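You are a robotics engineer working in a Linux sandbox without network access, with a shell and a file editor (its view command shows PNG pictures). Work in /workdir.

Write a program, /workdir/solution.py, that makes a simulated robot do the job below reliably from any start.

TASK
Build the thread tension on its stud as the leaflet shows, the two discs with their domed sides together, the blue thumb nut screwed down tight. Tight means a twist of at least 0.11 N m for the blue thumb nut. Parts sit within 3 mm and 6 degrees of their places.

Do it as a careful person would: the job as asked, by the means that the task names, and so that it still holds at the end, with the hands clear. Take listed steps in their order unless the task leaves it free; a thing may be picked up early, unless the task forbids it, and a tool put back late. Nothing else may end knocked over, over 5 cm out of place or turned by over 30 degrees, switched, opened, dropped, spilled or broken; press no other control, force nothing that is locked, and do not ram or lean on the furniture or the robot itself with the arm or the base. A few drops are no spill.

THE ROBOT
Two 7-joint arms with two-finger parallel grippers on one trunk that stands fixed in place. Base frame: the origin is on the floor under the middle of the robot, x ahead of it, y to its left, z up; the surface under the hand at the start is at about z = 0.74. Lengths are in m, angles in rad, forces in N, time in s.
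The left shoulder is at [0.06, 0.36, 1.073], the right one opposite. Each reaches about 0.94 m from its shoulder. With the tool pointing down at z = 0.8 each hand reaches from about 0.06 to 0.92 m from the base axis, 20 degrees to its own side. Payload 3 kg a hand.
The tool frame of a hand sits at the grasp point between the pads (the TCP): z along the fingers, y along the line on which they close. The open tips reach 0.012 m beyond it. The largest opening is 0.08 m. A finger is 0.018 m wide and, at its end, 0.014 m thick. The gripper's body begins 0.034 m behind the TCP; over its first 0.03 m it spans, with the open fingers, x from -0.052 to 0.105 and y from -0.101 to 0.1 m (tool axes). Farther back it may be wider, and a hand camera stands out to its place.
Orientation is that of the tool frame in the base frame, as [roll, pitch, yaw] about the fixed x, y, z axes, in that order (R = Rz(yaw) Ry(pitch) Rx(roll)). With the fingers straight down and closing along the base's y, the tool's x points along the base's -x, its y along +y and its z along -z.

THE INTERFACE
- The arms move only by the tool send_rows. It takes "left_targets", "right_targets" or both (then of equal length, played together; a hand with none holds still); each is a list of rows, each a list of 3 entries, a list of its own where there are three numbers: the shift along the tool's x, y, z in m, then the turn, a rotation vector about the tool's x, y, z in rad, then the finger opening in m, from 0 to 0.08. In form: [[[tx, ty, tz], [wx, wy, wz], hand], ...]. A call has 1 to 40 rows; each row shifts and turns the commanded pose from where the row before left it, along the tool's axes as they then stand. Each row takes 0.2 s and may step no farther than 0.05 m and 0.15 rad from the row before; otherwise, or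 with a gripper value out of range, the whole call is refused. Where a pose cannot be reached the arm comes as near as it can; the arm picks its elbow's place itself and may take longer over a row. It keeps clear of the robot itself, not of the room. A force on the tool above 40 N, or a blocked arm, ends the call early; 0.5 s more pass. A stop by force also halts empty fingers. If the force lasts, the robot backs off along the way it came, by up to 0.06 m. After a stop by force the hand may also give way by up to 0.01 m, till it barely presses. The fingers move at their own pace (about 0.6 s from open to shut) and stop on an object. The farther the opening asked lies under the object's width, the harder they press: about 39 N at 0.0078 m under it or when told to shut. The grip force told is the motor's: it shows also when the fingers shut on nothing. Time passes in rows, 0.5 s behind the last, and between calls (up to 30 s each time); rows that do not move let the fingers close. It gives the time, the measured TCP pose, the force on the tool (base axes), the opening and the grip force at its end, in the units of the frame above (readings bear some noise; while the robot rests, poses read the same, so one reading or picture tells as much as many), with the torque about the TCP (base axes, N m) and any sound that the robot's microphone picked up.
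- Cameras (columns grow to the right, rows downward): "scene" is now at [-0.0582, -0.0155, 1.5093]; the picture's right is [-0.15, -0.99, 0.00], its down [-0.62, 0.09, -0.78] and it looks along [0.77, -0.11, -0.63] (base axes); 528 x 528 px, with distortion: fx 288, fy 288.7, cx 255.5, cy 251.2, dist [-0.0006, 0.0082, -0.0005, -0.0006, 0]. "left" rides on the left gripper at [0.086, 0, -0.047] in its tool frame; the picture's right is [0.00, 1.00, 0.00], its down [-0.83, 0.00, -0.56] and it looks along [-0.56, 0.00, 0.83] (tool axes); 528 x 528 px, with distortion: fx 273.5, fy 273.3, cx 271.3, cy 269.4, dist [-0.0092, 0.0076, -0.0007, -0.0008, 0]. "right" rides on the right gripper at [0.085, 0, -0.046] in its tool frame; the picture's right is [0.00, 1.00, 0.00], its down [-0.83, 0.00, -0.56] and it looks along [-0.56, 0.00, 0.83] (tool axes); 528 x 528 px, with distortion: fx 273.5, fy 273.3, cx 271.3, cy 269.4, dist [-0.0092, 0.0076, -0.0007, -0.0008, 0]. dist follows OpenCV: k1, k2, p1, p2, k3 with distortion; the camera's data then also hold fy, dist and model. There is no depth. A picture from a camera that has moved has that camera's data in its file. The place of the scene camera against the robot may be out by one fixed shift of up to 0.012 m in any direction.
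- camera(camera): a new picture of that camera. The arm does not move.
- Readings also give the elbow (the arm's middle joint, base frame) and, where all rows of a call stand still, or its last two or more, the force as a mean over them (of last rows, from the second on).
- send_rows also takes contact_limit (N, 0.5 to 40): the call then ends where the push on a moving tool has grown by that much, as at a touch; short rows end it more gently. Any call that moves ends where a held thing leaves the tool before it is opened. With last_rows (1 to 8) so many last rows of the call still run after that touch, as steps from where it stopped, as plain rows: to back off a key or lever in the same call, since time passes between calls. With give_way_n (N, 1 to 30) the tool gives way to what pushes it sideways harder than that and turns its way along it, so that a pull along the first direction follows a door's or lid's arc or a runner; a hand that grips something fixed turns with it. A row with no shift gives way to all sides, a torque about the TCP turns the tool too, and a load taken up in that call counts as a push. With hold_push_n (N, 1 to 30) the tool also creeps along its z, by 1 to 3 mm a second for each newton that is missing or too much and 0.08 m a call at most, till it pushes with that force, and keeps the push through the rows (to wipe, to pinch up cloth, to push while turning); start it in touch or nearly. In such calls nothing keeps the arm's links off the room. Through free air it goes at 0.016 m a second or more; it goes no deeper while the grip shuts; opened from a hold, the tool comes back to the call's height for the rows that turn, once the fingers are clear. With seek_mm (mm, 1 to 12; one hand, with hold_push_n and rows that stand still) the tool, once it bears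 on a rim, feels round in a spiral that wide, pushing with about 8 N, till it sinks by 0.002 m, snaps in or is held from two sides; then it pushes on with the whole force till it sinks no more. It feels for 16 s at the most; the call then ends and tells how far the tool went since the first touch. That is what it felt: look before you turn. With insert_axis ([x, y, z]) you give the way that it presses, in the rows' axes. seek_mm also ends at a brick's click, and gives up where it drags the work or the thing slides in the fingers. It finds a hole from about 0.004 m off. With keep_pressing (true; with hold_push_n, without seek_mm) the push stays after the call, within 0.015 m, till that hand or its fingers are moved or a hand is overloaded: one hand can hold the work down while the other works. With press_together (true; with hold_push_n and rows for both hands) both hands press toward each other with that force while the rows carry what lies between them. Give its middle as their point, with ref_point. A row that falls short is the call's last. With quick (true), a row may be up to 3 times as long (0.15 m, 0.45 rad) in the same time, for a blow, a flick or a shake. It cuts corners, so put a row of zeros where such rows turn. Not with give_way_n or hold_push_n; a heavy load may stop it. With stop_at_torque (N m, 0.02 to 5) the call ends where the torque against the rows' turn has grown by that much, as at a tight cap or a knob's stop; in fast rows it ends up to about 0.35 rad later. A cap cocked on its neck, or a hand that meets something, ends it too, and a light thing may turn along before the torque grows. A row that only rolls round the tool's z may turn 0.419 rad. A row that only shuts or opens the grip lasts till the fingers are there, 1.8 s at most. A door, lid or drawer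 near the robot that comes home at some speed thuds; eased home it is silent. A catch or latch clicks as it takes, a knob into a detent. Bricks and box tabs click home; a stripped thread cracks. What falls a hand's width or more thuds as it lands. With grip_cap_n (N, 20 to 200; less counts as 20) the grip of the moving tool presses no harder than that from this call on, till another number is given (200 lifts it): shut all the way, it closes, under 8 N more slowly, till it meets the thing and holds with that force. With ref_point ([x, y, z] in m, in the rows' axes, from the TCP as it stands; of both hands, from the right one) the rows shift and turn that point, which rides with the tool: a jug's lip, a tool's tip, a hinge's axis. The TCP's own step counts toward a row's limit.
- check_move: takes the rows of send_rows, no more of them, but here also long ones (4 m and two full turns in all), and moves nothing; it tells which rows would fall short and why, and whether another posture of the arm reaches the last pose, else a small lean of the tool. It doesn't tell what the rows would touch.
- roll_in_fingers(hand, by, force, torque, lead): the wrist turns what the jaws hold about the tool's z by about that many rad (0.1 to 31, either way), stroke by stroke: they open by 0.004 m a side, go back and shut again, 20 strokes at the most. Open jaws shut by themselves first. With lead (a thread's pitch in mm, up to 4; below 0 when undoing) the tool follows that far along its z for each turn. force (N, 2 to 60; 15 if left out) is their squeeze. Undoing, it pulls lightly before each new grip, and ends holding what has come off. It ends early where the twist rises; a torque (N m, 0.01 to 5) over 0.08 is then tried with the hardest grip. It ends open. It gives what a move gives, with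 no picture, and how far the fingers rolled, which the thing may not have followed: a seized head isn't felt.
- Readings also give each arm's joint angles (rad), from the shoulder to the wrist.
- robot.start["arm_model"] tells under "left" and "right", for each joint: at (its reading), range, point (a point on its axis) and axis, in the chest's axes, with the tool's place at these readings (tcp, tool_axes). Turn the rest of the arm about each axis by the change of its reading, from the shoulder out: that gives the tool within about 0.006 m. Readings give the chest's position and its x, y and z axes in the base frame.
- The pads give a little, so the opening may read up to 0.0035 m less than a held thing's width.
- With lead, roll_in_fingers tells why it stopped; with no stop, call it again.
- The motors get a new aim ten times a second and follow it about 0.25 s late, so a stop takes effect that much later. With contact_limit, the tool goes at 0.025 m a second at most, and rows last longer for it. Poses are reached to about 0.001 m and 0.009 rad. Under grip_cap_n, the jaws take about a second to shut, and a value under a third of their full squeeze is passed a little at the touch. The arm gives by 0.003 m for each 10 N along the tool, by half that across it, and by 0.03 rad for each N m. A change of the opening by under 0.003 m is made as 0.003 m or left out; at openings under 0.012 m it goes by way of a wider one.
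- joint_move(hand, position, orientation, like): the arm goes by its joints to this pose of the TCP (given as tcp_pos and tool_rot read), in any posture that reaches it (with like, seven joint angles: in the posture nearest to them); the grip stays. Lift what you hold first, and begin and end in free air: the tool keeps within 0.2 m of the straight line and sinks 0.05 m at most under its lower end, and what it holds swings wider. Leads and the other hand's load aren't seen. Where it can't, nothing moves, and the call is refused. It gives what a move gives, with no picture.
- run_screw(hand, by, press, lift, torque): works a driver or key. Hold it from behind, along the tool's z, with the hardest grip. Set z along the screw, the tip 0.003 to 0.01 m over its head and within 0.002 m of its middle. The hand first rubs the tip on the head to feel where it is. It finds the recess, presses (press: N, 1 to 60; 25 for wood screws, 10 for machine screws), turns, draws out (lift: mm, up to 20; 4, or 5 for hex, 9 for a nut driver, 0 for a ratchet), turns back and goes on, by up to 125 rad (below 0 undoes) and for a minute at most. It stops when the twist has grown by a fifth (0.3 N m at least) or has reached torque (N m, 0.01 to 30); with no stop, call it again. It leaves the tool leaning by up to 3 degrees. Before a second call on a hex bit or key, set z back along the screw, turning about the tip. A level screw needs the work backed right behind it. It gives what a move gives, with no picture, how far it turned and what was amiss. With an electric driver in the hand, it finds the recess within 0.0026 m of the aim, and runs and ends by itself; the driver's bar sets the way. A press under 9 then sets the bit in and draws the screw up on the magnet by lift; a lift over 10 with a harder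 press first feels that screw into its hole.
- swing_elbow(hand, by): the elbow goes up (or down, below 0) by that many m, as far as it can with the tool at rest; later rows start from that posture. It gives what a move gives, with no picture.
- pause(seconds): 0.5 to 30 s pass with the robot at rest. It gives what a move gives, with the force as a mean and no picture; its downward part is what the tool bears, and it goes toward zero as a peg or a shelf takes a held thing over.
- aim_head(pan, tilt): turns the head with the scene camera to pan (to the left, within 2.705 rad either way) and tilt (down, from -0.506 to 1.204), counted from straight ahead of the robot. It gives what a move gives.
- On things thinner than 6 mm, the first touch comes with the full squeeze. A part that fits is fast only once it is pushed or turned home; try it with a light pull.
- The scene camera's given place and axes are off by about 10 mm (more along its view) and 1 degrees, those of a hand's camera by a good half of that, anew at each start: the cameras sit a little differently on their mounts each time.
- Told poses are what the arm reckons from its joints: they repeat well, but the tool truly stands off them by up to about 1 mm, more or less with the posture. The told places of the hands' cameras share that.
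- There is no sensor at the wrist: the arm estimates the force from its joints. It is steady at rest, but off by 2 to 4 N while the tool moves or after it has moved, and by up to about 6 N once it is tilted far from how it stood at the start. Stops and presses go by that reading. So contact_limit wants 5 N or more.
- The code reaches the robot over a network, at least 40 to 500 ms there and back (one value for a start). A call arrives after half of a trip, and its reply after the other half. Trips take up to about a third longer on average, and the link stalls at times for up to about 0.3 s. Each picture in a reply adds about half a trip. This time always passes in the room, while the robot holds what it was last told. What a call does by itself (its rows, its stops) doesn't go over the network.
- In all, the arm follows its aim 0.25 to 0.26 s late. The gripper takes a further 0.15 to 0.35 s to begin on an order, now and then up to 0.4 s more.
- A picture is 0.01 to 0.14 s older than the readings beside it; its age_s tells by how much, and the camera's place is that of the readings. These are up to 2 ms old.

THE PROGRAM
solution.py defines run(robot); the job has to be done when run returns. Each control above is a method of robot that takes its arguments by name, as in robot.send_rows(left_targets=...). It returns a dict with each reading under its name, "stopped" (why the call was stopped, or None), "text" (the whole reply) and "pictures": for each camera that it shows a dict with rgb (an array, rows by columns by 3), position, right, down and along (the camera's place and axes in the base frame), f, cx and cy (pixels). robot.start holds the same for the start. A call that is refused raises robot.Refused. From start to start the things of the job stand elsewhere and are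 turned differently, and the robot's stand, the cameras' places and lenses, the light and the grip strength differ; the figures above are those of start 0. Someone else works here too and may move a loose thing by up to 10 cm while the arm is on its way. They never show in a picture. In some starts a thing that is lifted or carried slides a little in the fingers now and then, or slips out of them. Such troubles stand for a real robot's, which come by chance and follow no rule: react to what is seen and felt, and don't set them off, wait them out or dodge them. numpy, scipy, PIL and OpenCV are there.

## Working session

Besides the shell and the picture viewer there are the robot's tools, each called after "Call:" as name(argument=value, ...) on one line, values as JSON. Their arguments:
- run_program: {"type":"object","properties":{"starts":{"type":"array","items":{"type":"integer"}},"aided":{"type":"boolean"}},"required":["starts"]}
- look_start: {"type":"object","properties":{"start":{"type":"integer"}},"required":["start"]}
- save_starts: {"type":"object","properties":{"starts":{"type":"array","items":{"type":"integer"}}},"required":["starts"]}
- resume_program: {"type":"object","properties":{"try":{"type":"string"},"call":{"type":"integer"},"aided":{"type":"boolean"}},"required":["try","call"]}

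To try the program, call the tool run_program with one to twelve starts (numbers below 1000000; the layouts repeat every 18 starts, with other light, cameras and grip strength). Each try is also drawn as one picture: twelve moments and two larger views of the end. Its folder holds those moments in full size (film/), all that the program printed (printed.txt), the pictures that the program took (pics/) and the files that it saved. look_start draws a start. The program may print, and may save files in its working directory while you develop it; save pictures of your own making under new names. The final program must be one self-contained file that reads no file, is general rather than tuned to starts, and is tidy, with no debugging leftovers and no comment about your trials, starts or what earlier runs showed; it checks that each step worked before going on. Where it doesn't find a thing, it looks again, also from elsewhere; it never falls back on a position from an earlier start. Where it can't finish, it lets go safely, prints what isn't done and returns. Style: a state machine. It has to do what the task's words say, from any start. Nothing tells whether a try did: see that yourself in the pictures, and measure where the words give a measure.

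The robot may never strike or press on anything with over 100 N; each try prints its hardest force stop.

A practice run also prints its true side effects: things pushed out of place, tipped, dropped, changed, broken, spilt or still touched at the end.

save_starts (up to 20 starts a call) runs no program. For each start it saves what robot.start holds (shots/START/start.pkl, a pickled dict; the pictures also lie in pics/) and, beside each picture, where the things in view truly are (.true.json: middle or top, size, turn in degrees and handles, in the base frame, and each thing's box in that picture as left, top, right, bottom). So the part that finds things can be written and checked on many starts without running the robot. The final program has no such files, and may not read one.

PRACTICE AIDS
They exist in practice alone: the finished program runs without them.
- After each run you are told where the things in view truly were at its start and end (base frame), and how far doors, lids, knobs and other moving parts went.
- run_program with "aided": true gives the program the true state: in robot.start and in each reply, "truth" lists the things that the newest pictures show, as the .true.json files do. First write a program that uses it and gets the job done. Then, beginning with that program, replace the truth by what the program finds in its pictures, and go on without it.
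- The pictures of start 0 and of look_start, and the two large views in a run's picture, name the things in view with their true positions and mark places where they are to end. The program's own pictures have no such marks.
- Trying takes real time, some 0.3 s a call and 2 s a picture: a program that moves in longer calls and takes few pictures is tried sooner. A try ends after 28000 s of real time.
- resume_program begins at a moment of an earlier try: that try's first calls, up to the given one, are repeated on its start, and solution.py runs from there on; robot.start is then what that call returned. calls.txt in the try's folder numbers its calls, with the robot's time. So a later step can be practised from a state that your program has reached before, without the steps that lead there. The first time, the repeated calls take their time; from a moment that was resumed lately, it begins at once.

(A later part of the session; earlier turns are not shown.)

```bash
cd /workdir/dev; cat p1_geometry.py
```

```text
"""Builds the thread tension on its stud: felt, two discs dome to dome, brass washer, spring, stop washer, nut.

Each part is found by the hand cameras, measured from two sides, picked up, brought over the stud's tip by sight and
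threaded on. A close look confirms it before the next one is fetched. The state machine is the class Job at the end.
"""
from contextlib import suppress
from dataclasses import dataclass
from enum import Enum, auto
from functools import cached_property
from itertools import product, starmap

import cv2
import numpy as np
from scipy import ndimage
from scipy.spatial.transform import Rotation

UP = np.array([0.0, 0.0, 1.0])
DOWN_TOOL = np.diag([-1.0, 1.0, -1.0])


def unit(vector):
    return vector / np.linalg.norm(vector)


def apart(one, other):
    return np.linalg.norm(one[:2] - other[:2])


def at_height(place, z):
    return np.r_[place[:2], z]


def angle_between(one, other):
    return np.arccos(np.clip(unit(one) @ unit(other), -1, 1))


def turn(axis, angle):
    return Rotation.from_euler(axis, angle).as_matrix()


def rotvec(vector):
    return Rotation.from_rotvec(vector).as_matrix()


def hand_axes(yaw=0.0, pitch=0.0):
    """Tool axes with the camera looking toward yaw and the fingers down, their tips tilted ahead by pitch."""
    return turn("yz", [-pitch, yaw]) @ DOWN_TOOL


def pitch_to_level(axis):
    """The pitch of the hand at which this direction, given in tool axes, points up."""
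    return np.arctan2(-axis[0], -axis[2])


def surest(findings):
    return max(findings, key=lambda finding: finding[1])


def flipped(pose):
    return np.r_[pose[:3], -pose[3:]]


def rings(profile, count=40):
    """Points of a body of revolution given as (radius, height) pairs."""
    angle = np.linspace(0, 2 * np.pi, count, endpoint=False)
    return np.vstack([np.c_[r * np.cos(angle), r * np.sin(angle), np.full(count, z)] for r, z in profile])


def rounded_rectangle(half_x, half_y, radius, z):
    arc = np.linspace(0, np.pi / 2, 7)
    return np.vstack([np.c_[sx * (half_x - radius) + radius * np.cos(arc + k * np.pi / 2),
                            sy * (half_y - radius) + radius * np.sin(arc + k * np.pi / 2), np.full(7, z)]
                      for k, (sx, sy) in enumerate([(1, 1), (-1, 1), (-1, -1), (1, -1)])])


def bevelled(radius, low, high, bevel):
    return ((radius - bevel, low), (radius, low + bevel), (radius, high - bevel), (radius - bevel, high))


# ---------------------------------------------------------------- the things of the job

@dataclass(frozen=True)
class Part:
    """A part as it goes on the stud. Its pose is six numbers: its middle and the direction of its axis."""
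    name: str
    colour: str
    profile: tuple          # (radius, height) of its outline, from the underside up
    girth: float            # the height at which it is widest
    upper: tuple = ()       # rings that show on its upper side
    lower: tuple = ()       # and on its underside
    sided: bool = False     # whether it matters which way up it goes
    sure: float = 0.42      # the least sureness at which it counts as seen

    @property
    def radius(self):
        return max(r for r, _ in self.profile)

    @property
    def height(self):
        return max(z for _, z in self.profile)

    def lying(self, place, z):
        """Its pose when it lies level at this place with its underside at z."""
        return np.r_[place[:2], z + self.height / 2, UP]

    def on_axis(self, pose, height):
        return pose[:3] + unit(pose[3:]) * (height - self.height / 2)

    def placed(self, points, pose):
        axis = unit(pose[3:6])
        across = unit(np.cross(axis, [0.6, 0.3, -0.74]))
        return (points - UP * self.height / 2) @ np.array([across, np.cross(axis, across), axis]) + pose[:3]


FELT = Part("red felt washer", "red", bevelled(0.0149, 0, 0.0042, 0.0006), 0.002, ((0.0036, 0.0041),))
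DOME_UP = Part("tension disc, dome up", "steel", ((0.017, 0), (0.017, 0.0022), (0.005, 0.0044)), 0.0011,
               ((0.017, 0.0022), (0.0038, 0.0043)), ((0.017, 0), (0.0038, 0.0001)), True)
DOME_DOWN = Part("tension disc, dome down", "steel", ((0.005, 0), (0.017, 0.0022), (0.017, 0.0044)), 0.0033,
                 ((0.017, 0.0044), (0.0038, 0.0043)), ((0.017, 0.0022), (0.0038, 0.0001)), True)
BRASS = Part("brass release washer", "brass", bevelled(0.0135, 0, 0.004, 0.0005), 0.002, ((0.0038, 0.004),))
SPRING = Part("cone spring", "wire", ((0.0103, 0.0006), (0.011, 0.0014), (0.0076, 0.0169), (0.0069, 0.0177)), 0.002,
              sided=True, sure=0.3)
STOP = Part("black stop washer", "black", bevelled(0.010, 0, 0.004, 0.0006), 0.002)
NUT = Part("blue thumb nut", "blue", ((0.007, 0),) + bevelled(0.0119, 0.003, 0.012, 0.0006), 0.007,
           ((0.0032, 0.0116),), ((0.0032, 0.0002), (0.007, 0)), True)
COILS = rings([(0.0108 - 0.22 * z, z) for z in np.linspace(0.001, 0.0165, 7)], 24)
LEAFLET_ORDER = (FELT, DOME_UP, DOME_DOWN, BRASS, SPRING, STOP, NUT)

TABLE_Z = 0.74
BOARD_Z, PEG_Z, PLATE_Z = TABLE_Z + 0.012, TABLE_Z + 0.022, TABLE_Z + 0.038
LEVELS = (PEG_Z, BOARD_Z, TABLE_Z, PLATE_Z)     # what a loose part can lie on
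STUD_LENGTH, PITCH = 0.048, 0.001
TIP_Z = PLATE_Z + STUD_LENGTH
PLATE = np.vstack([rounded_rectangle(0.0298, 0.0477, 0.012, z) for z in (0, -0.0074)])
BASE = np.vstack([PLATE] + [rounded_rectangle(half_x, half_y, 0.002, TABLE_Z - PLATE_Z)
                            for half_x, half_y in ((0.025, 0.04), (0.014, 0.062))])
STUD = ((0.003, 0), (0.003, STUD_LENGTH - 0.0011), (0.0019, STUD_LENGTH))

# The black pad of one finger in tool axes, y counted from half the opening, and its four sharp edges.
PAD = np.array([[-0.0077, 0.0025, -0.0063], [-0.0077, 0.0079, -0.0063], [0.0088, 0.0081, -0.006],
                [0.0088, 0.0094, -0.006], [0.0088, 0.0094, 0.0095], [0.0088, 0.002, 0.0095]])
PAD_EDGES = np.array([[0, 1], [1, 2], [3, 4], [4, 5], [6, 7], [7, 8], [9, 10], [10, 11]])
FINGER = np.array([[x, y, z] for x in (-0.01, 0.01)
                   for y, z in ((-0.001, 0.012), (0.015, 0.012), (-0.001, -0.007), (0.012, -0.036), (0.036, -0.036))])
MOUNT_SPREAD = np.array([0.008, 0.008, 0.015, 0.01, 0.01, 0.01])    # how far a hand camera may sit off its told place


def both_fingers(points, opening):
    one = points + [0, opening / 2, 0]
    return np.vstack([one, one * [1, -1, 1]])


# ---------------------------------------------------------------- pictures

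MAP_CORNER, MAP_CELL, MAP_SHAPE = np.array([1.05, 0.7]), 0.0015, (500, 870)     # the table, seen from above


def map_place(cell):
    return MAP_CORNER - MAP_CELL * np.asarray(cell)


def map_cell(place):
    cell = np.round((MAP_CORNER - np.asarray(place)[..., :2]) / MAP_CELL).astype(int)
    return tuple(np.moveaxis(cell.clip(0, np.subtract(MAP_SHAPE, 1)), -1, 0))


def map_points(z):
    return np.dstack([map_place(np.moveaxis(np.indices(MAP_SHAPE), 0, -1)), np.full(MAP_SHAPE, z)])


def ramp(value, zero_at, one_at):
    return np.clip((value - zero_at) / (one_at - zero_at), 0, 1)


def gradients(image):
    return [cv2.Sobel(image, cv2.CV_32F, *order) / 8 for order in ((1, 0), (0, 1))]


def sample(image, pixels):
    return cv2.remap(image, pixels[None].astype(np.float32), None, cv2.INTER_LINEAR)[0]


class View:
    """A picture with its camera. fix = the camera's shift and turn from its told place, in its own axes."""

    def __init__(self, picture, fix=np.zeros(6), mount=None, opening=0.08):
        self.rgb = np.ascontiguousarray(picture["rgb"])
        self.size = self.rgb.shape[0]
        u, _, vt = np.linalg.svd(np.array([picture["right"], picture["down"], picture["along"]], float).T)
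        self.told_axes, self.told_place = u @ vt, np.array(picture["position"], float)
        self.focal = np.array([picture["f"], picture.get("fy", picture["f"])])
        self.centre = np.array([picture["cx"], picture["cy"]])
        self.dist = np.array(picture.get("dist", np.zeros(5)), float)
        self.fix, self.opening, self.map_pixels = fix, opening, {}
        if mount is not None:
            self.tool_axes = self.told_axes @ mount[0].T
            self.tcp = self.told_place - self.tool_axes @ mount[1]

    def camera(self, fix=None):
        fix = self.fix if fix is None else fix
        return self.told_axes @ rotvec(fix[3:]), self.told_place + self.told_axes @ fix[:3]

    def pixels(self, points, fix=None):
        axes, place = self.camera(fix)
        seen = (points - place) @ axes
        depth = np.maximum(seen[..., 2], 0.01)
        x, y = np.clip(seen[..., 0] / depth, -2, 2), np.clip(seen[..., 1] / depth, -2, 2)
        k1, k2, p1, p2, k3 = self.dist
        r2 = x * x + y * y
        gain = 1 + r2 * (k1 + r2 * (k2 + r2 * k3))
        return np.stack([x * gain + 2 * p1 * x * y + p2 * (r2 + 2 * x * x),
                         y * gain + 2 * p2 * x * y + p1 * (r2 + 2 * y * y)], -1) * self.focal + self.centre

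    def from_tool(self, points):
        return points @ self.tool_axes.T + self.tcp

    def pose_from_tool(self, pose):
        return np.r_[self.from_tool(pose[:3]), self.tool_axes @ pose[3:]]

    def along_sight(self, point, z):
        """The point at height z that hides, or is hidden by, the given one."""
        place = self.camera()[1]
        return place + (point - place) * (z - place[2]) / (point[2] - place[2])

    def covered_by(self, bodies, margin=2):
        mask = np.zeros((self.size, self.size), np.uint8)
        for points in bodies:
            cv2.fillConvexPoly(mask, cv2.convexHull(self.pixels(points).round().astype(np.int32)), 1)
        return cv2.dilate(mask, np.ones((2 * margin + 1,) * 2, np.uint8)) > 0

    @cached_property
    def hand_mask(self):
        mask = self.covered_by(np.split(self.from_tool(both_fingers(FINGER, self.opening)), 2))
        mask[int(self.pixels(self.from_tool(np.array([0.012, 0, -0.024])))[1]):] = True
        return mask

    @cached_property
    def soft(self):
        return cv2.GaussianBlur(self.rgb.astype(np.float32), (0, 0), 0.6)

    @cached_property
    def shades(self):
        """Log brightness, redness and yellowness of each pixel, counted from those of the table."""
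        red, green, blue = np.log(self.soft + 6).transpose(2, 0, 1)
        shades = np.dstack([green, red - green, green - blue])
        u, v = self.pixels(map_points(TABLE_Z)[130:-30:4, 100:-70:4]).reshape(-1, 2).T.round().astype(int)
        inside = (u >= 0) & (u < self.size) & (v >= 0) & (v < self.size)
        u, v = u[inside], v[inside]
        return shades - np.median(shades[v, u][~self.hand_mask[v, u]], axis=0)

    @cached_property
    def colours(self):
        """How much each pixel looks like each material, from 0 to 1."""
        light, redness, yellowness = self.shades.transpose(2, 0, 1)
        warmth = redness + yellowness
        grey = ramp(yellowness, -0.35, -0.2) * ramp(redness, -0.2, -0.12)
        ripple = ndimage.grey_opening(ndimage.grey_closing(np.abs(light - cv2.medianBlur(light, 5)), 5), 5)
        colours = {
            "red": ramp(redness - yellowness, 0.2, 0.45) * ramp(redness, 0.25, 0.45),
            "blue": ramp(yellowness, -0.3, -0.55),
            "brass": ramp(yellowness - redness, 0.2, 0.4) * ramp(yellowness, 0.35, 0.5),
            "black": ramp(light, -0.6, -0.9) * ramp(warmth, 0.4, 0.2) * grey,
            "steel": ramp(warmth, -0.04, -0.1) * ramp(light, -0.65, -0.45) * grey,
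            "wire": ramp(warmth, 0.35, 0.15) * ramp(ripple - 2 * np.median(ripple), 0.008, 0.025) * grey,
            "table": ramp(warmth, -0.055, -0.03) * ramp(warmth, 0.15, 0.08) * ramp(light, -0.6, -0.4),
            "wood": ramp(warmth, 0.15, 0.3) * ramp(np.abs(yellowness - redness), 0.3, 0.15),
            "seen": np.ones_like(light)}
        return {name: (share * ~self.hand_mask).astype(np.float32) for name, share in colours.items()}

    def from_above(self, colour, z):
        """A material's share, laid out on the map of the table as if everything lay at height z."""
        if z not in self.map_pixels:
            self.map_pixels[z] = self.pixels(map_points(z)).astype(np.float32)
        return cv2.remap(self.colours[colour], self.map_pixels[z], None, cv2.INTER_LINEAR)

    @cached_property
    def slopes(self):
        return np.dstack(gradients(self.soft[..., 1]))

    @cached_property
    def edge_maps(self):
        """How clearly an edge runs through each pixel, for eight directions of its normal."""
        gx, gy = gradients(cv2.GaussianBlur(self.soft, (0, 0), 1.0))
        xx, xy, yy = (gx * gx).sum(2), (gx * gy).sum(2), (gy * gy).sum(2)
        slope = [np.sqrt(np.abs(c * c * xx + 2 * c * s * xy + s * s * yy))
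                 for c, s in ((float(np.cos(a)), float(np.sin(a))) for a in np.arange(8) * np.pi / 8)]
        return np.stack([np.tanh(np.maximum(slope[k] - slope[k - 4], 0) / 6) for k in range(8)])


# ---------------------------------------------------------------- fitting outlines to edges

def silhouette(pixels):
    corners = cv2.convexHull(pixels.astype(np.float32), returnPoints=False).ravel()
    return np.c_[corners, np.roll(corners, -1)]


def closed_line(pixels):
    return np.c_[np.arange(len(pixels)), np.roll(np.arange(len(pixels)), -1)]


@dataclass
class Outline:
    """Lines of a model in one picture: corners(parameters) gives pixels, lines(pixels) the pairs that are joined."""
    view: View
    corners: object
    lines: object = silhouette
    hidden: np.ndarray = None

    def trace(self, parameters, gap=1.5):
        """Points along the lines in view: their pixels, their normals, and how they are mixed from the corners."""
        pixels = self.corners(parameters)
        pairs = self.lines(pixels)
        length = np.linalg.norm(pixels[pairs[:, 1]] - pixels[pairs[:, 0]], axis=1) + 1e-9
        ends = np.cumsum(length)
        way = np.arange(gap / 2, ends[-1], gap)
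        k = np.searchsorted(ends, way)
        share = 1 - (ends[k] - way) / length[k]
        mix = np.zeros((len(k), len(pixels)))
        mix[np.arange(len(k)), pairs[k, 0]], mix[np.arange(len(k)), pairs[k, 1]] = 1 - share, share
        at = mix @ pixels
        normal = (pixels[pairs[k, 1]] - pixels[pairs[k, 0]])[:, ::-1] * [1, -1] / length[k, None]
        shown = ((at > 4) & (at < self.view.size - 5)).all(1)
        if self.hidden is not None:
            shown[shown] = ~self.hidden[at[shown, 1].round().astype(int), at[shown, 0].round().astype(int)]
        return at[shown], normal[shown], mix[shown]


def nearest_edges(image, at, normal, reach):
    """Offset along each normal to the likeliest edge, and that edge's contrast."""
    steps = np.arange(-reach - 1, reach + 1.01, 0.5)
    profile = 0
    for side in (-1, 0, 1):
        where = (at + side * normal[:, ::-1] * [1, -1])[:, None] + steps[:, None] * normal[:, None]
        profile = profile + cv2.remap(image, where.astype(np.float32), None, cv2.INTER_CUBIC,
                                      borderMode=cv2.BORDER_REPLICATE) / 3
    slope, steps = np.linalg.norm(profile[:, 2:] - profile[:, :-2], axis=2), steps[1:-1]
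    peaks = (slope[:, 1:-1] >= slope[:, :-2]) & (slope[:, 1:-1] > slope[:, 2:])
    merit = peaks * np.sqrt(slope[:, 1:-1]) * np.exp(-0.5 * (steps[1:-1] / reach) ** 2)
    k, row = merit.argmax(1) + 1, np.arange(len(at))
    before, top, after = slope[row, k - 1], slope[row, k], slope[row, k + 1]
    fraction = np.clip((before - after) / np.minimum(before - 2 * top + after, -1e-6), -1, 1)
    return steps[k] + 0.25 * fraction, top * peaks.any(1)


def fit(outlines, expected, spread, start=None, reaches=(4, 3, 2, 1.5, 1.5)):
    """Parameters that lay the outlines on edges, and for each outline the share of it that lies on one."""
    expected, firmness = np.array(expected, float), np.array(spread, float) ** -2
    x = expected.copy() if start is None else np.array(start, float)
    for reach in reaches:
        rows, offsets, contrasts = [], [], []
        for outline in outlines:
            at, normal, mix = outline.trace(x)
            offset, contrast = nearest_edges(outline.view.soft, at, normal, reach) if len(at) else (np.zeros(0),) * 2
            moved = [mix @ outline.corners(x + step) - at for step in np.eye(len(x)) * 1e-6]
            rows.append(np.stack([(m * normal).sum(1) / 1e-6 for m in moved], 1))
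            offsets.append(offset)
            contrasts.append(contrast)
        jacobian, offset = np.vstack(rows), np.concatenate(offsets)
        trust, step = np.clip((np.concatenate(contrasts) - 2) / 8, 0, 1), np.zeros(len(x))
        for power in (1, 1, 1, 2, 2, 2):
            weight = 2 * trust / (1 + ((offset - jacobian @ step) / (reach / 4)) ** 2) ** power
            step = np.linalg.solve(jacobian.T @ (jacobian * weight[:, None]) + np.diag(firmness),
                                   jacobian.T @ (weight * offset) + firmness * (expected - x))
        x = x + step
    support = [np.mean((np.abs(o - r @ step) < 0.8) & (c > 3.5)) if len(o) else 0.0
               for r, o, c in zip(rows, offsets, contrasts)]
    return x, np.array(support)


def slide(outlines, x, directions, span):
    """Coarse search within span pixels: the parameters, changed along two directions, and how well they suit."""
    total, count = np.zeros((2 * span + 1,) * 2, np.float32), 0
    maps = outlines[0].view.edge_maps
    size = maps.shape[1]
    for outline in outlines:
        at, normal, _ = outline.trace(x, gap=2.5)
        bins = np.round(np.arctan2(normal[:, 1], normal[:, 0]) / (np.pi / 8)).astype(int) % 8
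        for (u, v), k in zip(at.round().astype(int), bins):
            top, left = max(v - span, 0), max(u - span, 0)
            patch = maps[k, top:min(v + span + 1, size), left:min(u + span + 1, size)]
            total[top - v + span:, left - u + span:][:patch.shape[0], :patch.shape[1]] += patch
        count += len(at)
    v, u = np.unravel_index(total.argmax(), total.shape)
    middle = lambda values: outlines[0].corners(values).mean(0)
    target = middle(x) + [u - span, v - span]
    for _ in range(2):
        response = np.stack([middle(x + 1e-4 * d) - middle(x) for d in directions], 1) / 1e-4
        x = x + np.linalg.lstsq(response, target - middle(x), rcond=None)[0] @ directions
    return x, total.max() / max(count, 1)


def pad_outline(view):
    """The finger pads, as a function of the camera's fix (the first six parameters)."""
    points = view.from_tool(both_fingers(PAD, view.opening))
    return Outline(view, lambda x: view.pixels(points, x[:6]), lambda pixels: PAD_EDGES)


def calibrate_on_pads(view):
    """The camera's fix from where the finger pads show, and how well they were seen."""
    outlines = [pad_outline(view)]
    guesses = [slide(outlines, np.array([0, 0, depth, 0, 0, 0]), np.eye(6)[:2], 60)
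               for depth in np.arange(-0.036, 0.03, 0.002)]
    start = surest(guesses)[0]
    fix, support = fit(outlines, np.zeros(6), MOUNT_SPREAD * [2, 2, 2, 0.2, 0.2, 1], start)
    return fix, support[0]
```

```bash
cd /workdir/dev; cat p2_finding.py
```

```text
# ---------------------------------------------------------------- finding things

def annulus(inner, outer):
    reach = int(outer / MAP_CELL) + 1
    radius = MAP_CELL * np.hypot(*np.mgrid[-reach:reach + 1, -reach:reach + 1])
    return ((radius >= inner) & (radius <= outer)).astype(np.float32)


def mean_over(image, kernel):
    return cv2.filter2D(image, -1, kernel / kernel.sum(), borderType=cv2.BORDER_CONSTANT)


def widened(mask, distance):
    return cv2.distanceTransform((~mask).astype(np.uint8), cv2.DIST_L2, 5) * MAP_CELL <= distance


def narrowed(mask, distance):
    return ~widened(~mask, distance)


def peaks(score, least, most=4):
    """The cells of the best separate peaks of a map."""
    cells = np.argwhere((score >= least) & (score == ndimage.maximum_filter(score, 21)))
    return sorted(map(tuple, cells), key=lambda cell: -score[cell])[:most]


def posed(points, pose):
    """Points of the base, counted from the foot of its stud, at pose = (place, yaw)."""
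    return points @ turn("z", pose[3]).T + pose[:3]


def find_base(view):
    """Pose of the base in one picture and how sure that is."""
    steel, seen = view.from_above("steel", PLATE_Z), view.from_above("seen", PLATE_Z)
    along, across = MAP_CELL * np.mgrid[-48:49, -48:49]
    yaws, scores = np.arange(-np.pi / 2, np.pi / 2, np.pi / 12), []
    for yaw in yaws:
        beyond = np.maximum(np.abs(along * np.cos(yaw) + across * np.sin(yaw)) - 0.03,
                            np.abs(across * np.cos(yaw) - along * np.sin(yaw)) - 0.048)
        inside, around = (beyond < -0.002).astype(np.float32), (np.abs(beyond - 0.01) < 0.004).astype(np.float32)
        scores.append(mean_over(steel, inside) - mean_over(steel + 1 - seen, around))
    best, found = np.max(scores, 0), [(None, 0.0)]
    for cell in peaks(best, 0.3):
        guess = np.r_[map_place(cell), PLATE_Z, yaws[np.argmax([score[cell] for score in scores])]]
        plate = Outline(view, lambda x: view.pixels(posed(PLATE, x)), hidden=view.hand_mask)
        pose, support = fit([plate], guess, [0.01, 0.01, 1e-4, 0.3])
        found.append((pose, support[0] * best[cell]))
    return surest(found)


def hull_of(cells):
    mask = np.zeros(MAP_SHAPE, np.uint8)
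    if len(cells[0]):
        cv2.fillConvexPoly(mask, cv2.convexHull(np.stack(cells[::-1], 1).astype(np.int32)), 1)
    return mask > 0


def find_stud(view, base, bare_from, hidden):
    """The base's pose and the stud's tip in a close picture, and how sure that is. It is bare above bare_from."""
    def outline(points):
        return Outline(view, lambda x: view.pixels(posed(points @ rotvec([x[4], x[5], 0]).T, x)), hidden=hidden)
    outlines = [outline(PLATE), outline(rings(((STUD[0][0], bare_from - PLATE_Z),) + STUD[1:], 20))]
    expected = np.r_[base[:2], PLATE_Z, base[3], 0, 0]
    starts = [expected] + [slide(outlines, expected + [0, 0, 0, yaw, 0, 0], np.eye(6)[:2], 25)[0]
                           for yaw in (0, -0.08, 0.08)]
    x, support = max((fit(outlines, expected, [0.01, 0.01, 0.002, 0.1, 0.008, 0.008], start) for start in starts),
                     key=lambda found: 3 * found[1][0] + found[1][1])
    return x[:4], posed(rotvec([x[4], x[5], 0]) @ UP * STUD_LENGTH, x), support[0]


def shadow_on_map(view, points, z):
    """The cells at height z that a body fills or hides."""
    return hull_of(map_cell([view.along_sight(point, z) for point in points]))


def base_on_map(view, base, z):
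    return shadow_on_map(view, posed(np.vstack([BASE, rings(STUD, 8)]), base), z)


def table_top(view, z):
    """The cells at height z that lie over the table, as far as the picture shows it."""
    return widened(hull_of(np.nonzero(narrowed(view.from_above("table", z) > 0.5, 0.012))), 0.002)


def large_things(view, base, z):
    """Cells taken by something large that is neither table, board nor base: the leaflet above all."""
    other = view.from_above("seen", z) - view.from_above("table", z) - view.from_above("wood", z)
    other = (mean_over(other, annulus(0, 0.004)) > 0.5) & ~widened(base_on_map(view, base, z), 0.004)
    other = narrowed(widened(ndimage.binary_fill_holes(other), 0.006), 0.006)
    return widened(narrowed(other, 0.03), 0.03)


def sightings(view, part, base):
    """Places clear of the base where something of the part's colour and size lies, each with its score."""
    z = PEG_Z + 0.005
    colour, taken = view.from_above(part.colour, z), base_on_map(view, base, z)
    ground = np.minimum(view.from_above("table", z) + view.from_above("wood", z), 1 - colour)
    ground = np.where(taken | (view.from_above("seen", z) < 1), np.float32(0.5), ground)
    clear = part.radius + part.height / 2 + 0.002
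    ring = annulus(clear, clear + 0.006)
    bearing = np.arctan2(*(np.indices(ring.shape) - len(ring) // 2)) // (np.pi / 4) % 8
    around = np.sort([mean_over(ground, ring * (bearing == k)) for k in range(8)], axis=0)
    score = mean_over(colour, annulus(0.25 * part.radius, 0.8 * part.radius)) * around[:4].mean(0)
    score -= 0.2 * (1 - mean_over(colour, annulus(0, part.radius)))
    if part is SPRING:      # grey wire has no colour of its own: the rims of other parts look like it
        for other in (FELT, DOME_UP, BRASS, STOP, NUT):
            middles = mean_over(view.from_above(other.colour, z), annulus(0, 0.75 * other.radius)) > 0.7
            score[widened(middles, 0.02)] *= 0.3
    score[taken | large_things(view, base, z) | ~table_top(view, z)] = 0
    return [(view.along_sight(np.r_[map_place(cell), z], PEG_Z + part.height / 2), score[cell])
            for cell in peaks(score, 0.2)]


def part_outlines(view, part, guess, pose_of=lambda x: x):
    """A part's silhouette and the rings on the side that shows. pose_of gives its pose from the parameters."""
    def outline(profile, lines):
        points = rings(profile)
        return Outline(view, lambda x: view.pixels(part.placed(points, pose_of(x))), lines, view.hand_mask)
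    facing = facing_of(view, pose_of(guess))
    creases = part.upper if facing > 0.25 else part.lower if facing < -0.25 else ()
    return [outline(part.profile, silhouette)] + [outline([crease], closed_line) for crease in creases]


def facing_of(view, pose):
    """From 1 where the camera sees a part from straight above it to -1 from straight below."""
    return unit(pose[3:6]) @ unit(view.camera()[1] - pose[:3])


def coil_match(view, pose):
    """How well the picture's grain runs along the coils of a spring in this pose, from 0 to 1."""
    points, axis = SPRING.placed(COILS, pose), unit(pose[3:])
    sight, along = view.camera()[1] - pose[:3], np.cross(axis, points - pose[:3])
    facing = facing_of(view, pose)
    end, mouth = SPRING.on_axis(pose, SPRING.height * (facing > 0)), 0.006 if facing > 0 else 0.01
    through_mouth = points - end - np.outer((points - end) @ axis / (sight @ axis + 1e-9), sight)
    shown = (np.cross(along, axis) @ sight > -0.002 * axis @ sight) | (np.linalg.norm(through_mouth, axis=1) < mouth)
    pixels = view.pixels(points[shown])
    run = view.pixels(points[shown] + 0.01 * along[shown]) - pixels
    slope = sample(view.slopes, pixels)
    astray = ((slope * run).sum(1) ** 2 / ((run ** 2).sum(1) + 1e-12)).sum() / ((slope ** 2).sum() + 1e-9)
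    return ramp(astray, 0.65, 0.18)


def likeness(view, part, pose):
    """How well the part's material fills its silhouette without spilling over it, from 0 to 1."""
    rim, outward, _ = part_outlines(view, part, pose)[0].trace(pose, gap=3)
    if len(rim) < 8:
        return 0.0
    if part.colour == "steel" and np.linalg.norm(pose[:3] - view.tcp) < 0.025:     # there it mirrors the dark hand
        return 1.0
    colour, spokes = view.colours[part.colour], rim - view.pixels(pose[:3])
    inside = np.mean([sample(colour, rim - spokes * depth) for depth in (0.2, 0.3, 0.4, 0.5)])
    spill = sample(colour, rim + 2.5 * outward) - sample(colour, rim + 2.5 * outward + 0.5 * spokes)
    return min(1, 1.5 * inside) * (1 - spill.clip(0).mean()) * (coil_match(view, pose) if part is SPRING else 1)


def search(view, part, guess, span):
    """The guess, shifted sideways by up to span to where it suits the edges best, and how well it does."""
    reach = span * view.focal[0] / np.linalg.norm(guess[:3] - view.camera()[1])
    across = np.c_[view.camera()[0].T[:2], np.zeros((2, 3))]
    pose, score = slide(part_outlines(view, part, guess), guess, across, int(reach) + 1)
    return pose, score * likeness(view, part, pose)


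def sightings_by_shape(view, part, base):
    """Places on and around the base where the part's outline shows, each with its score."""
    grid = [[x, y, 0 if abs(x) < 0.03 and abs(y) < 0.048 else TABLE_Z - PLATE_Z]
            for x in np.linspace(-0.06, 0.06, 6) for y in np.linspace(-0.084, 0.084, 8)]
    found = [search(view, part, part.lying(place, place[2]), 0.013) for place in posed(np.array(grid), base)]
    return [(pose[:3], score) for pose, score in sorted(found, key=lambda entry: -entry[1])[:4] if score > 0.4]


def fit_part(view, part, guess, spread, pose_of=lambda x: x):
    x, support = fit(part_outlines(view, part, guess, pose_of), guess, spread, reaches=(3, 2, 1.5, 1.5))
    return np.r_[x[:3], unit(x[3:])], (support[0] + support.mean()) / 2 * likeness(view, part, pose_of(x))


def locate(view, part, guess, span):
    """The pose of a part whose height and lean are known, within span of the guess, and how sure that is."""
    place = view.along_sight(search(view, part, guess, span)[0][:3], guess[2])
    return fit_part(view, part, np.r_[place, guess[3:]], [0.01, 0.01, 0.0005] + [1e-4] * 3)


def find_in_hand(view, part, before):
    """The held part's pose in tool axes, and how sure that is. It may have slid or tipped since it stood at before."""
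    unmoved = fit_part(view, part, before, [0.0004, 0.0003, 0.0004, 0.02, 0.005, 0.02], view.pose_from_tool)
    if unmoved[1] > 0.9:
        return unmoved
    guesses = [np.r_[before[:3] + [x, 0, z], turn("y", lean) @ before[3:]] for x in (-0.003, 0, 0.003)
               for z in np.arange(-0.006, 0.0065, 0.002) for lean in (-0.25, 0, 0.25)]
    slid, sureness = surest(fit_part(view, part, guess, [0.002, 0.0003, 0.002, 0.15, 0.01, 0.15], view.pose_from_tool)
                            for guess in guesses)
    shift = apart(*(view.pixels(view.from_tool(pose[:3])) for pose in (slid, unmoved[0])))
    if shift < 1.5 and angle_between(slid[3:], unmoved[0][3:]) < 0.08:      # one picture tells little of depth
        return unmoved
    doubt = 0.5 if part is SPRING else 0.87     # among the spring's coils, a wrong outline finds edges too
    return surest([unmoved, (slid, sureness * doubt)])


def crossing(views, points):
    """Where the sight lines to these points, one from each view, come nearest to each other."""
    places = [view.camera()[1] for view in views]
    squares = [np.eye(3) - np.outer(*[unit(point[:3] - place)] * 2) for point, place in zip(points, places)]
    return np.linalg.solve(sum(squares), sum(square @ place for square, place in zip(squares, places)))


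def fit_to_both(views, part, start, spread):
    """A pose fitted to two views, of which the first may be a little off, and how sure that is."""
    start = np.r_[start, 0, 0]
    first = part_outlines(views[0], part, start, lambda x: x[:6] + np.r_[x[6:], 0, 0, 0, 0])
    second = part_outlines(views[1], part, start)
    x, support = fit(first + second, start, list(spread) + [0.0007] * 2)
    pose, colour = np.r_[x[:3], unit(x[3:6])], np.mean([likeness(view, part, x[:6]) for view in views])
    edges = np.mean([0.8 * shares[0] + 0.2 * shares.mean() for shares in np.split(support, [len(first)])])
    return pose, colour * edges * np.exp(-(np.linalg.norm(x[6:]) / 0.006) ** 2)


def axes_leaning(lean, count):
    return rings([(np.sin(lean), np.cos(lean))], count)


def resting_poses(views, part, place, rise, axes):
    """How well the part suits two views, with each of these axes and its middle that far above what bears it."""
    for view, z, axis in product(views, np.add(LEVELS, rise), axes):
        seen, _ = search(view, part, np.r_[views[0].along_sight(place[:3], z), axis], 1.1 * part.radius)
        start = np.r_[view.along_sight(seen[:3], z), axis]
        pose, sureness = fit_to_both(views, part, start, [0.004, 0.004] + [1e-5] * 4)
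        yield np.r_[pose[:2], z, axis], sureness


def leaning_poses(views, part, place):
    """The same for the likeliest poses at any height and lean."""
    axes = [axis for lean in np.arange(0, np.pi if part in (SPRING, NUT) else 1.3, 0.3)
            for axis in axes_leaning(lean, max(1, int(14 * np.sin(lean) ** 0.5)))]
    found = [search(views[0], part, np.r_[views[0].along_sight(place[:3], z), axis], 0.012)
             for z in (0.75, 0.765, 0.785) for axis in axes]
    for guess, _ in sorted(found, key=lambda entry: -entry[1])[:12]:
        middle = crossing(views, [guess, search(views[1], part, guess, 0.012)[0]])
        if TABLE_Z - 0.003 < middle[2] < TIP_Z + 0.015:
            yield fit_to_both(views, part, np.r_[middle, guess[3:]], [0.004] * 3 + [0.2] * 3)


def settled(part, pose):
    """The pose, made level where it is nearly so and nearly at the height of something that could bear it."""
    z = min(np.add(LEVELS, part.height / 2), key=lambda z: abs(z - pose[2]))
    return np.r_[pose[:2], z, UP * np.sign(pose[5])] if abs(pose[5]) > 0.98 and abs(z - pose[2]) < 0.004 else pose


def hole_rise(view, part, pose):
    """How far a tension disc's hole seems to stand above its rim: some 2 mm more on the domed side than on the back."""
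    def light(radius, rise):
        ring = rings([(radius, DOME_UP.upper[0][1] + rise)])
        return sample(view.shades, view.pixels(DOME_UP.placed(ring, disc)))[:, 0]
    axis = pose[3:] * np.sign(facing_of(view, pose))
    disc = np.r_[part.on_axis(pose, part.girth) + axis * (DOME_UP.height / 2 - DOME_UP.girth), axis]
    disc, _ = search(view, DOME_UP, disc, 0.003)
    disc, _ = fit(part_outlines(view, DOME_UP, disc)[:1], disc, [0.003, 0.003, 0.001] + [1e-4] * 3, reaches=(3, 2, 1.5))
    return max(np.arange(-0.002, 0.0046, 0.0001),
               key=lambda rise: np.sqrt(abs(light(0.0048, rise) - light(0.0032, rise))).mean())


def shows_other_side(views, part, pose, least_rise):
    """Whether the part is a disc that lies the other way up than its pose says."""
    if part.colour != "steel":
        return False
    dome_on_top = sum((hole_rise(view, part, pose) - least_rise) * facing_of(view, pose) for view in views) > 0
    return dome_on_top != (part is DOME_UP)


def sits_at(view, part, pose):
    """Whether a close picture shows the part in this pose."""
    seen, sureness = locate(view, part, pose, 0.006)
    play = 0.004 if part is SPRING else 0.002
    return sureness > part.sure and apart(seen, pose) < play and not shows_other_side([view], part, seen, 0.0006)


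def measure(views, part, place):
    """The pose of a loose part near a place, from two close views, and how sure that is."""
    found = list(resting_poses(views, part, place, part.height / 2, (UP, -UP)[:1 + part.sided]))
    if surest(found)[1] < 0.85:
        if part is SPRING:
            found += resting_poses(views, part, place, 0.009, axes_leaning(1.82, 24))    # on its side
        found += [(settled(part, pose), sureness - 0.08) for pose, sureness in leaning_poses(views, part, place)]
    pose, sureness = surest(found)
    return flipped(pose) if shows_other_side(views, part, pose, -0.0002) else pose, sureness
```

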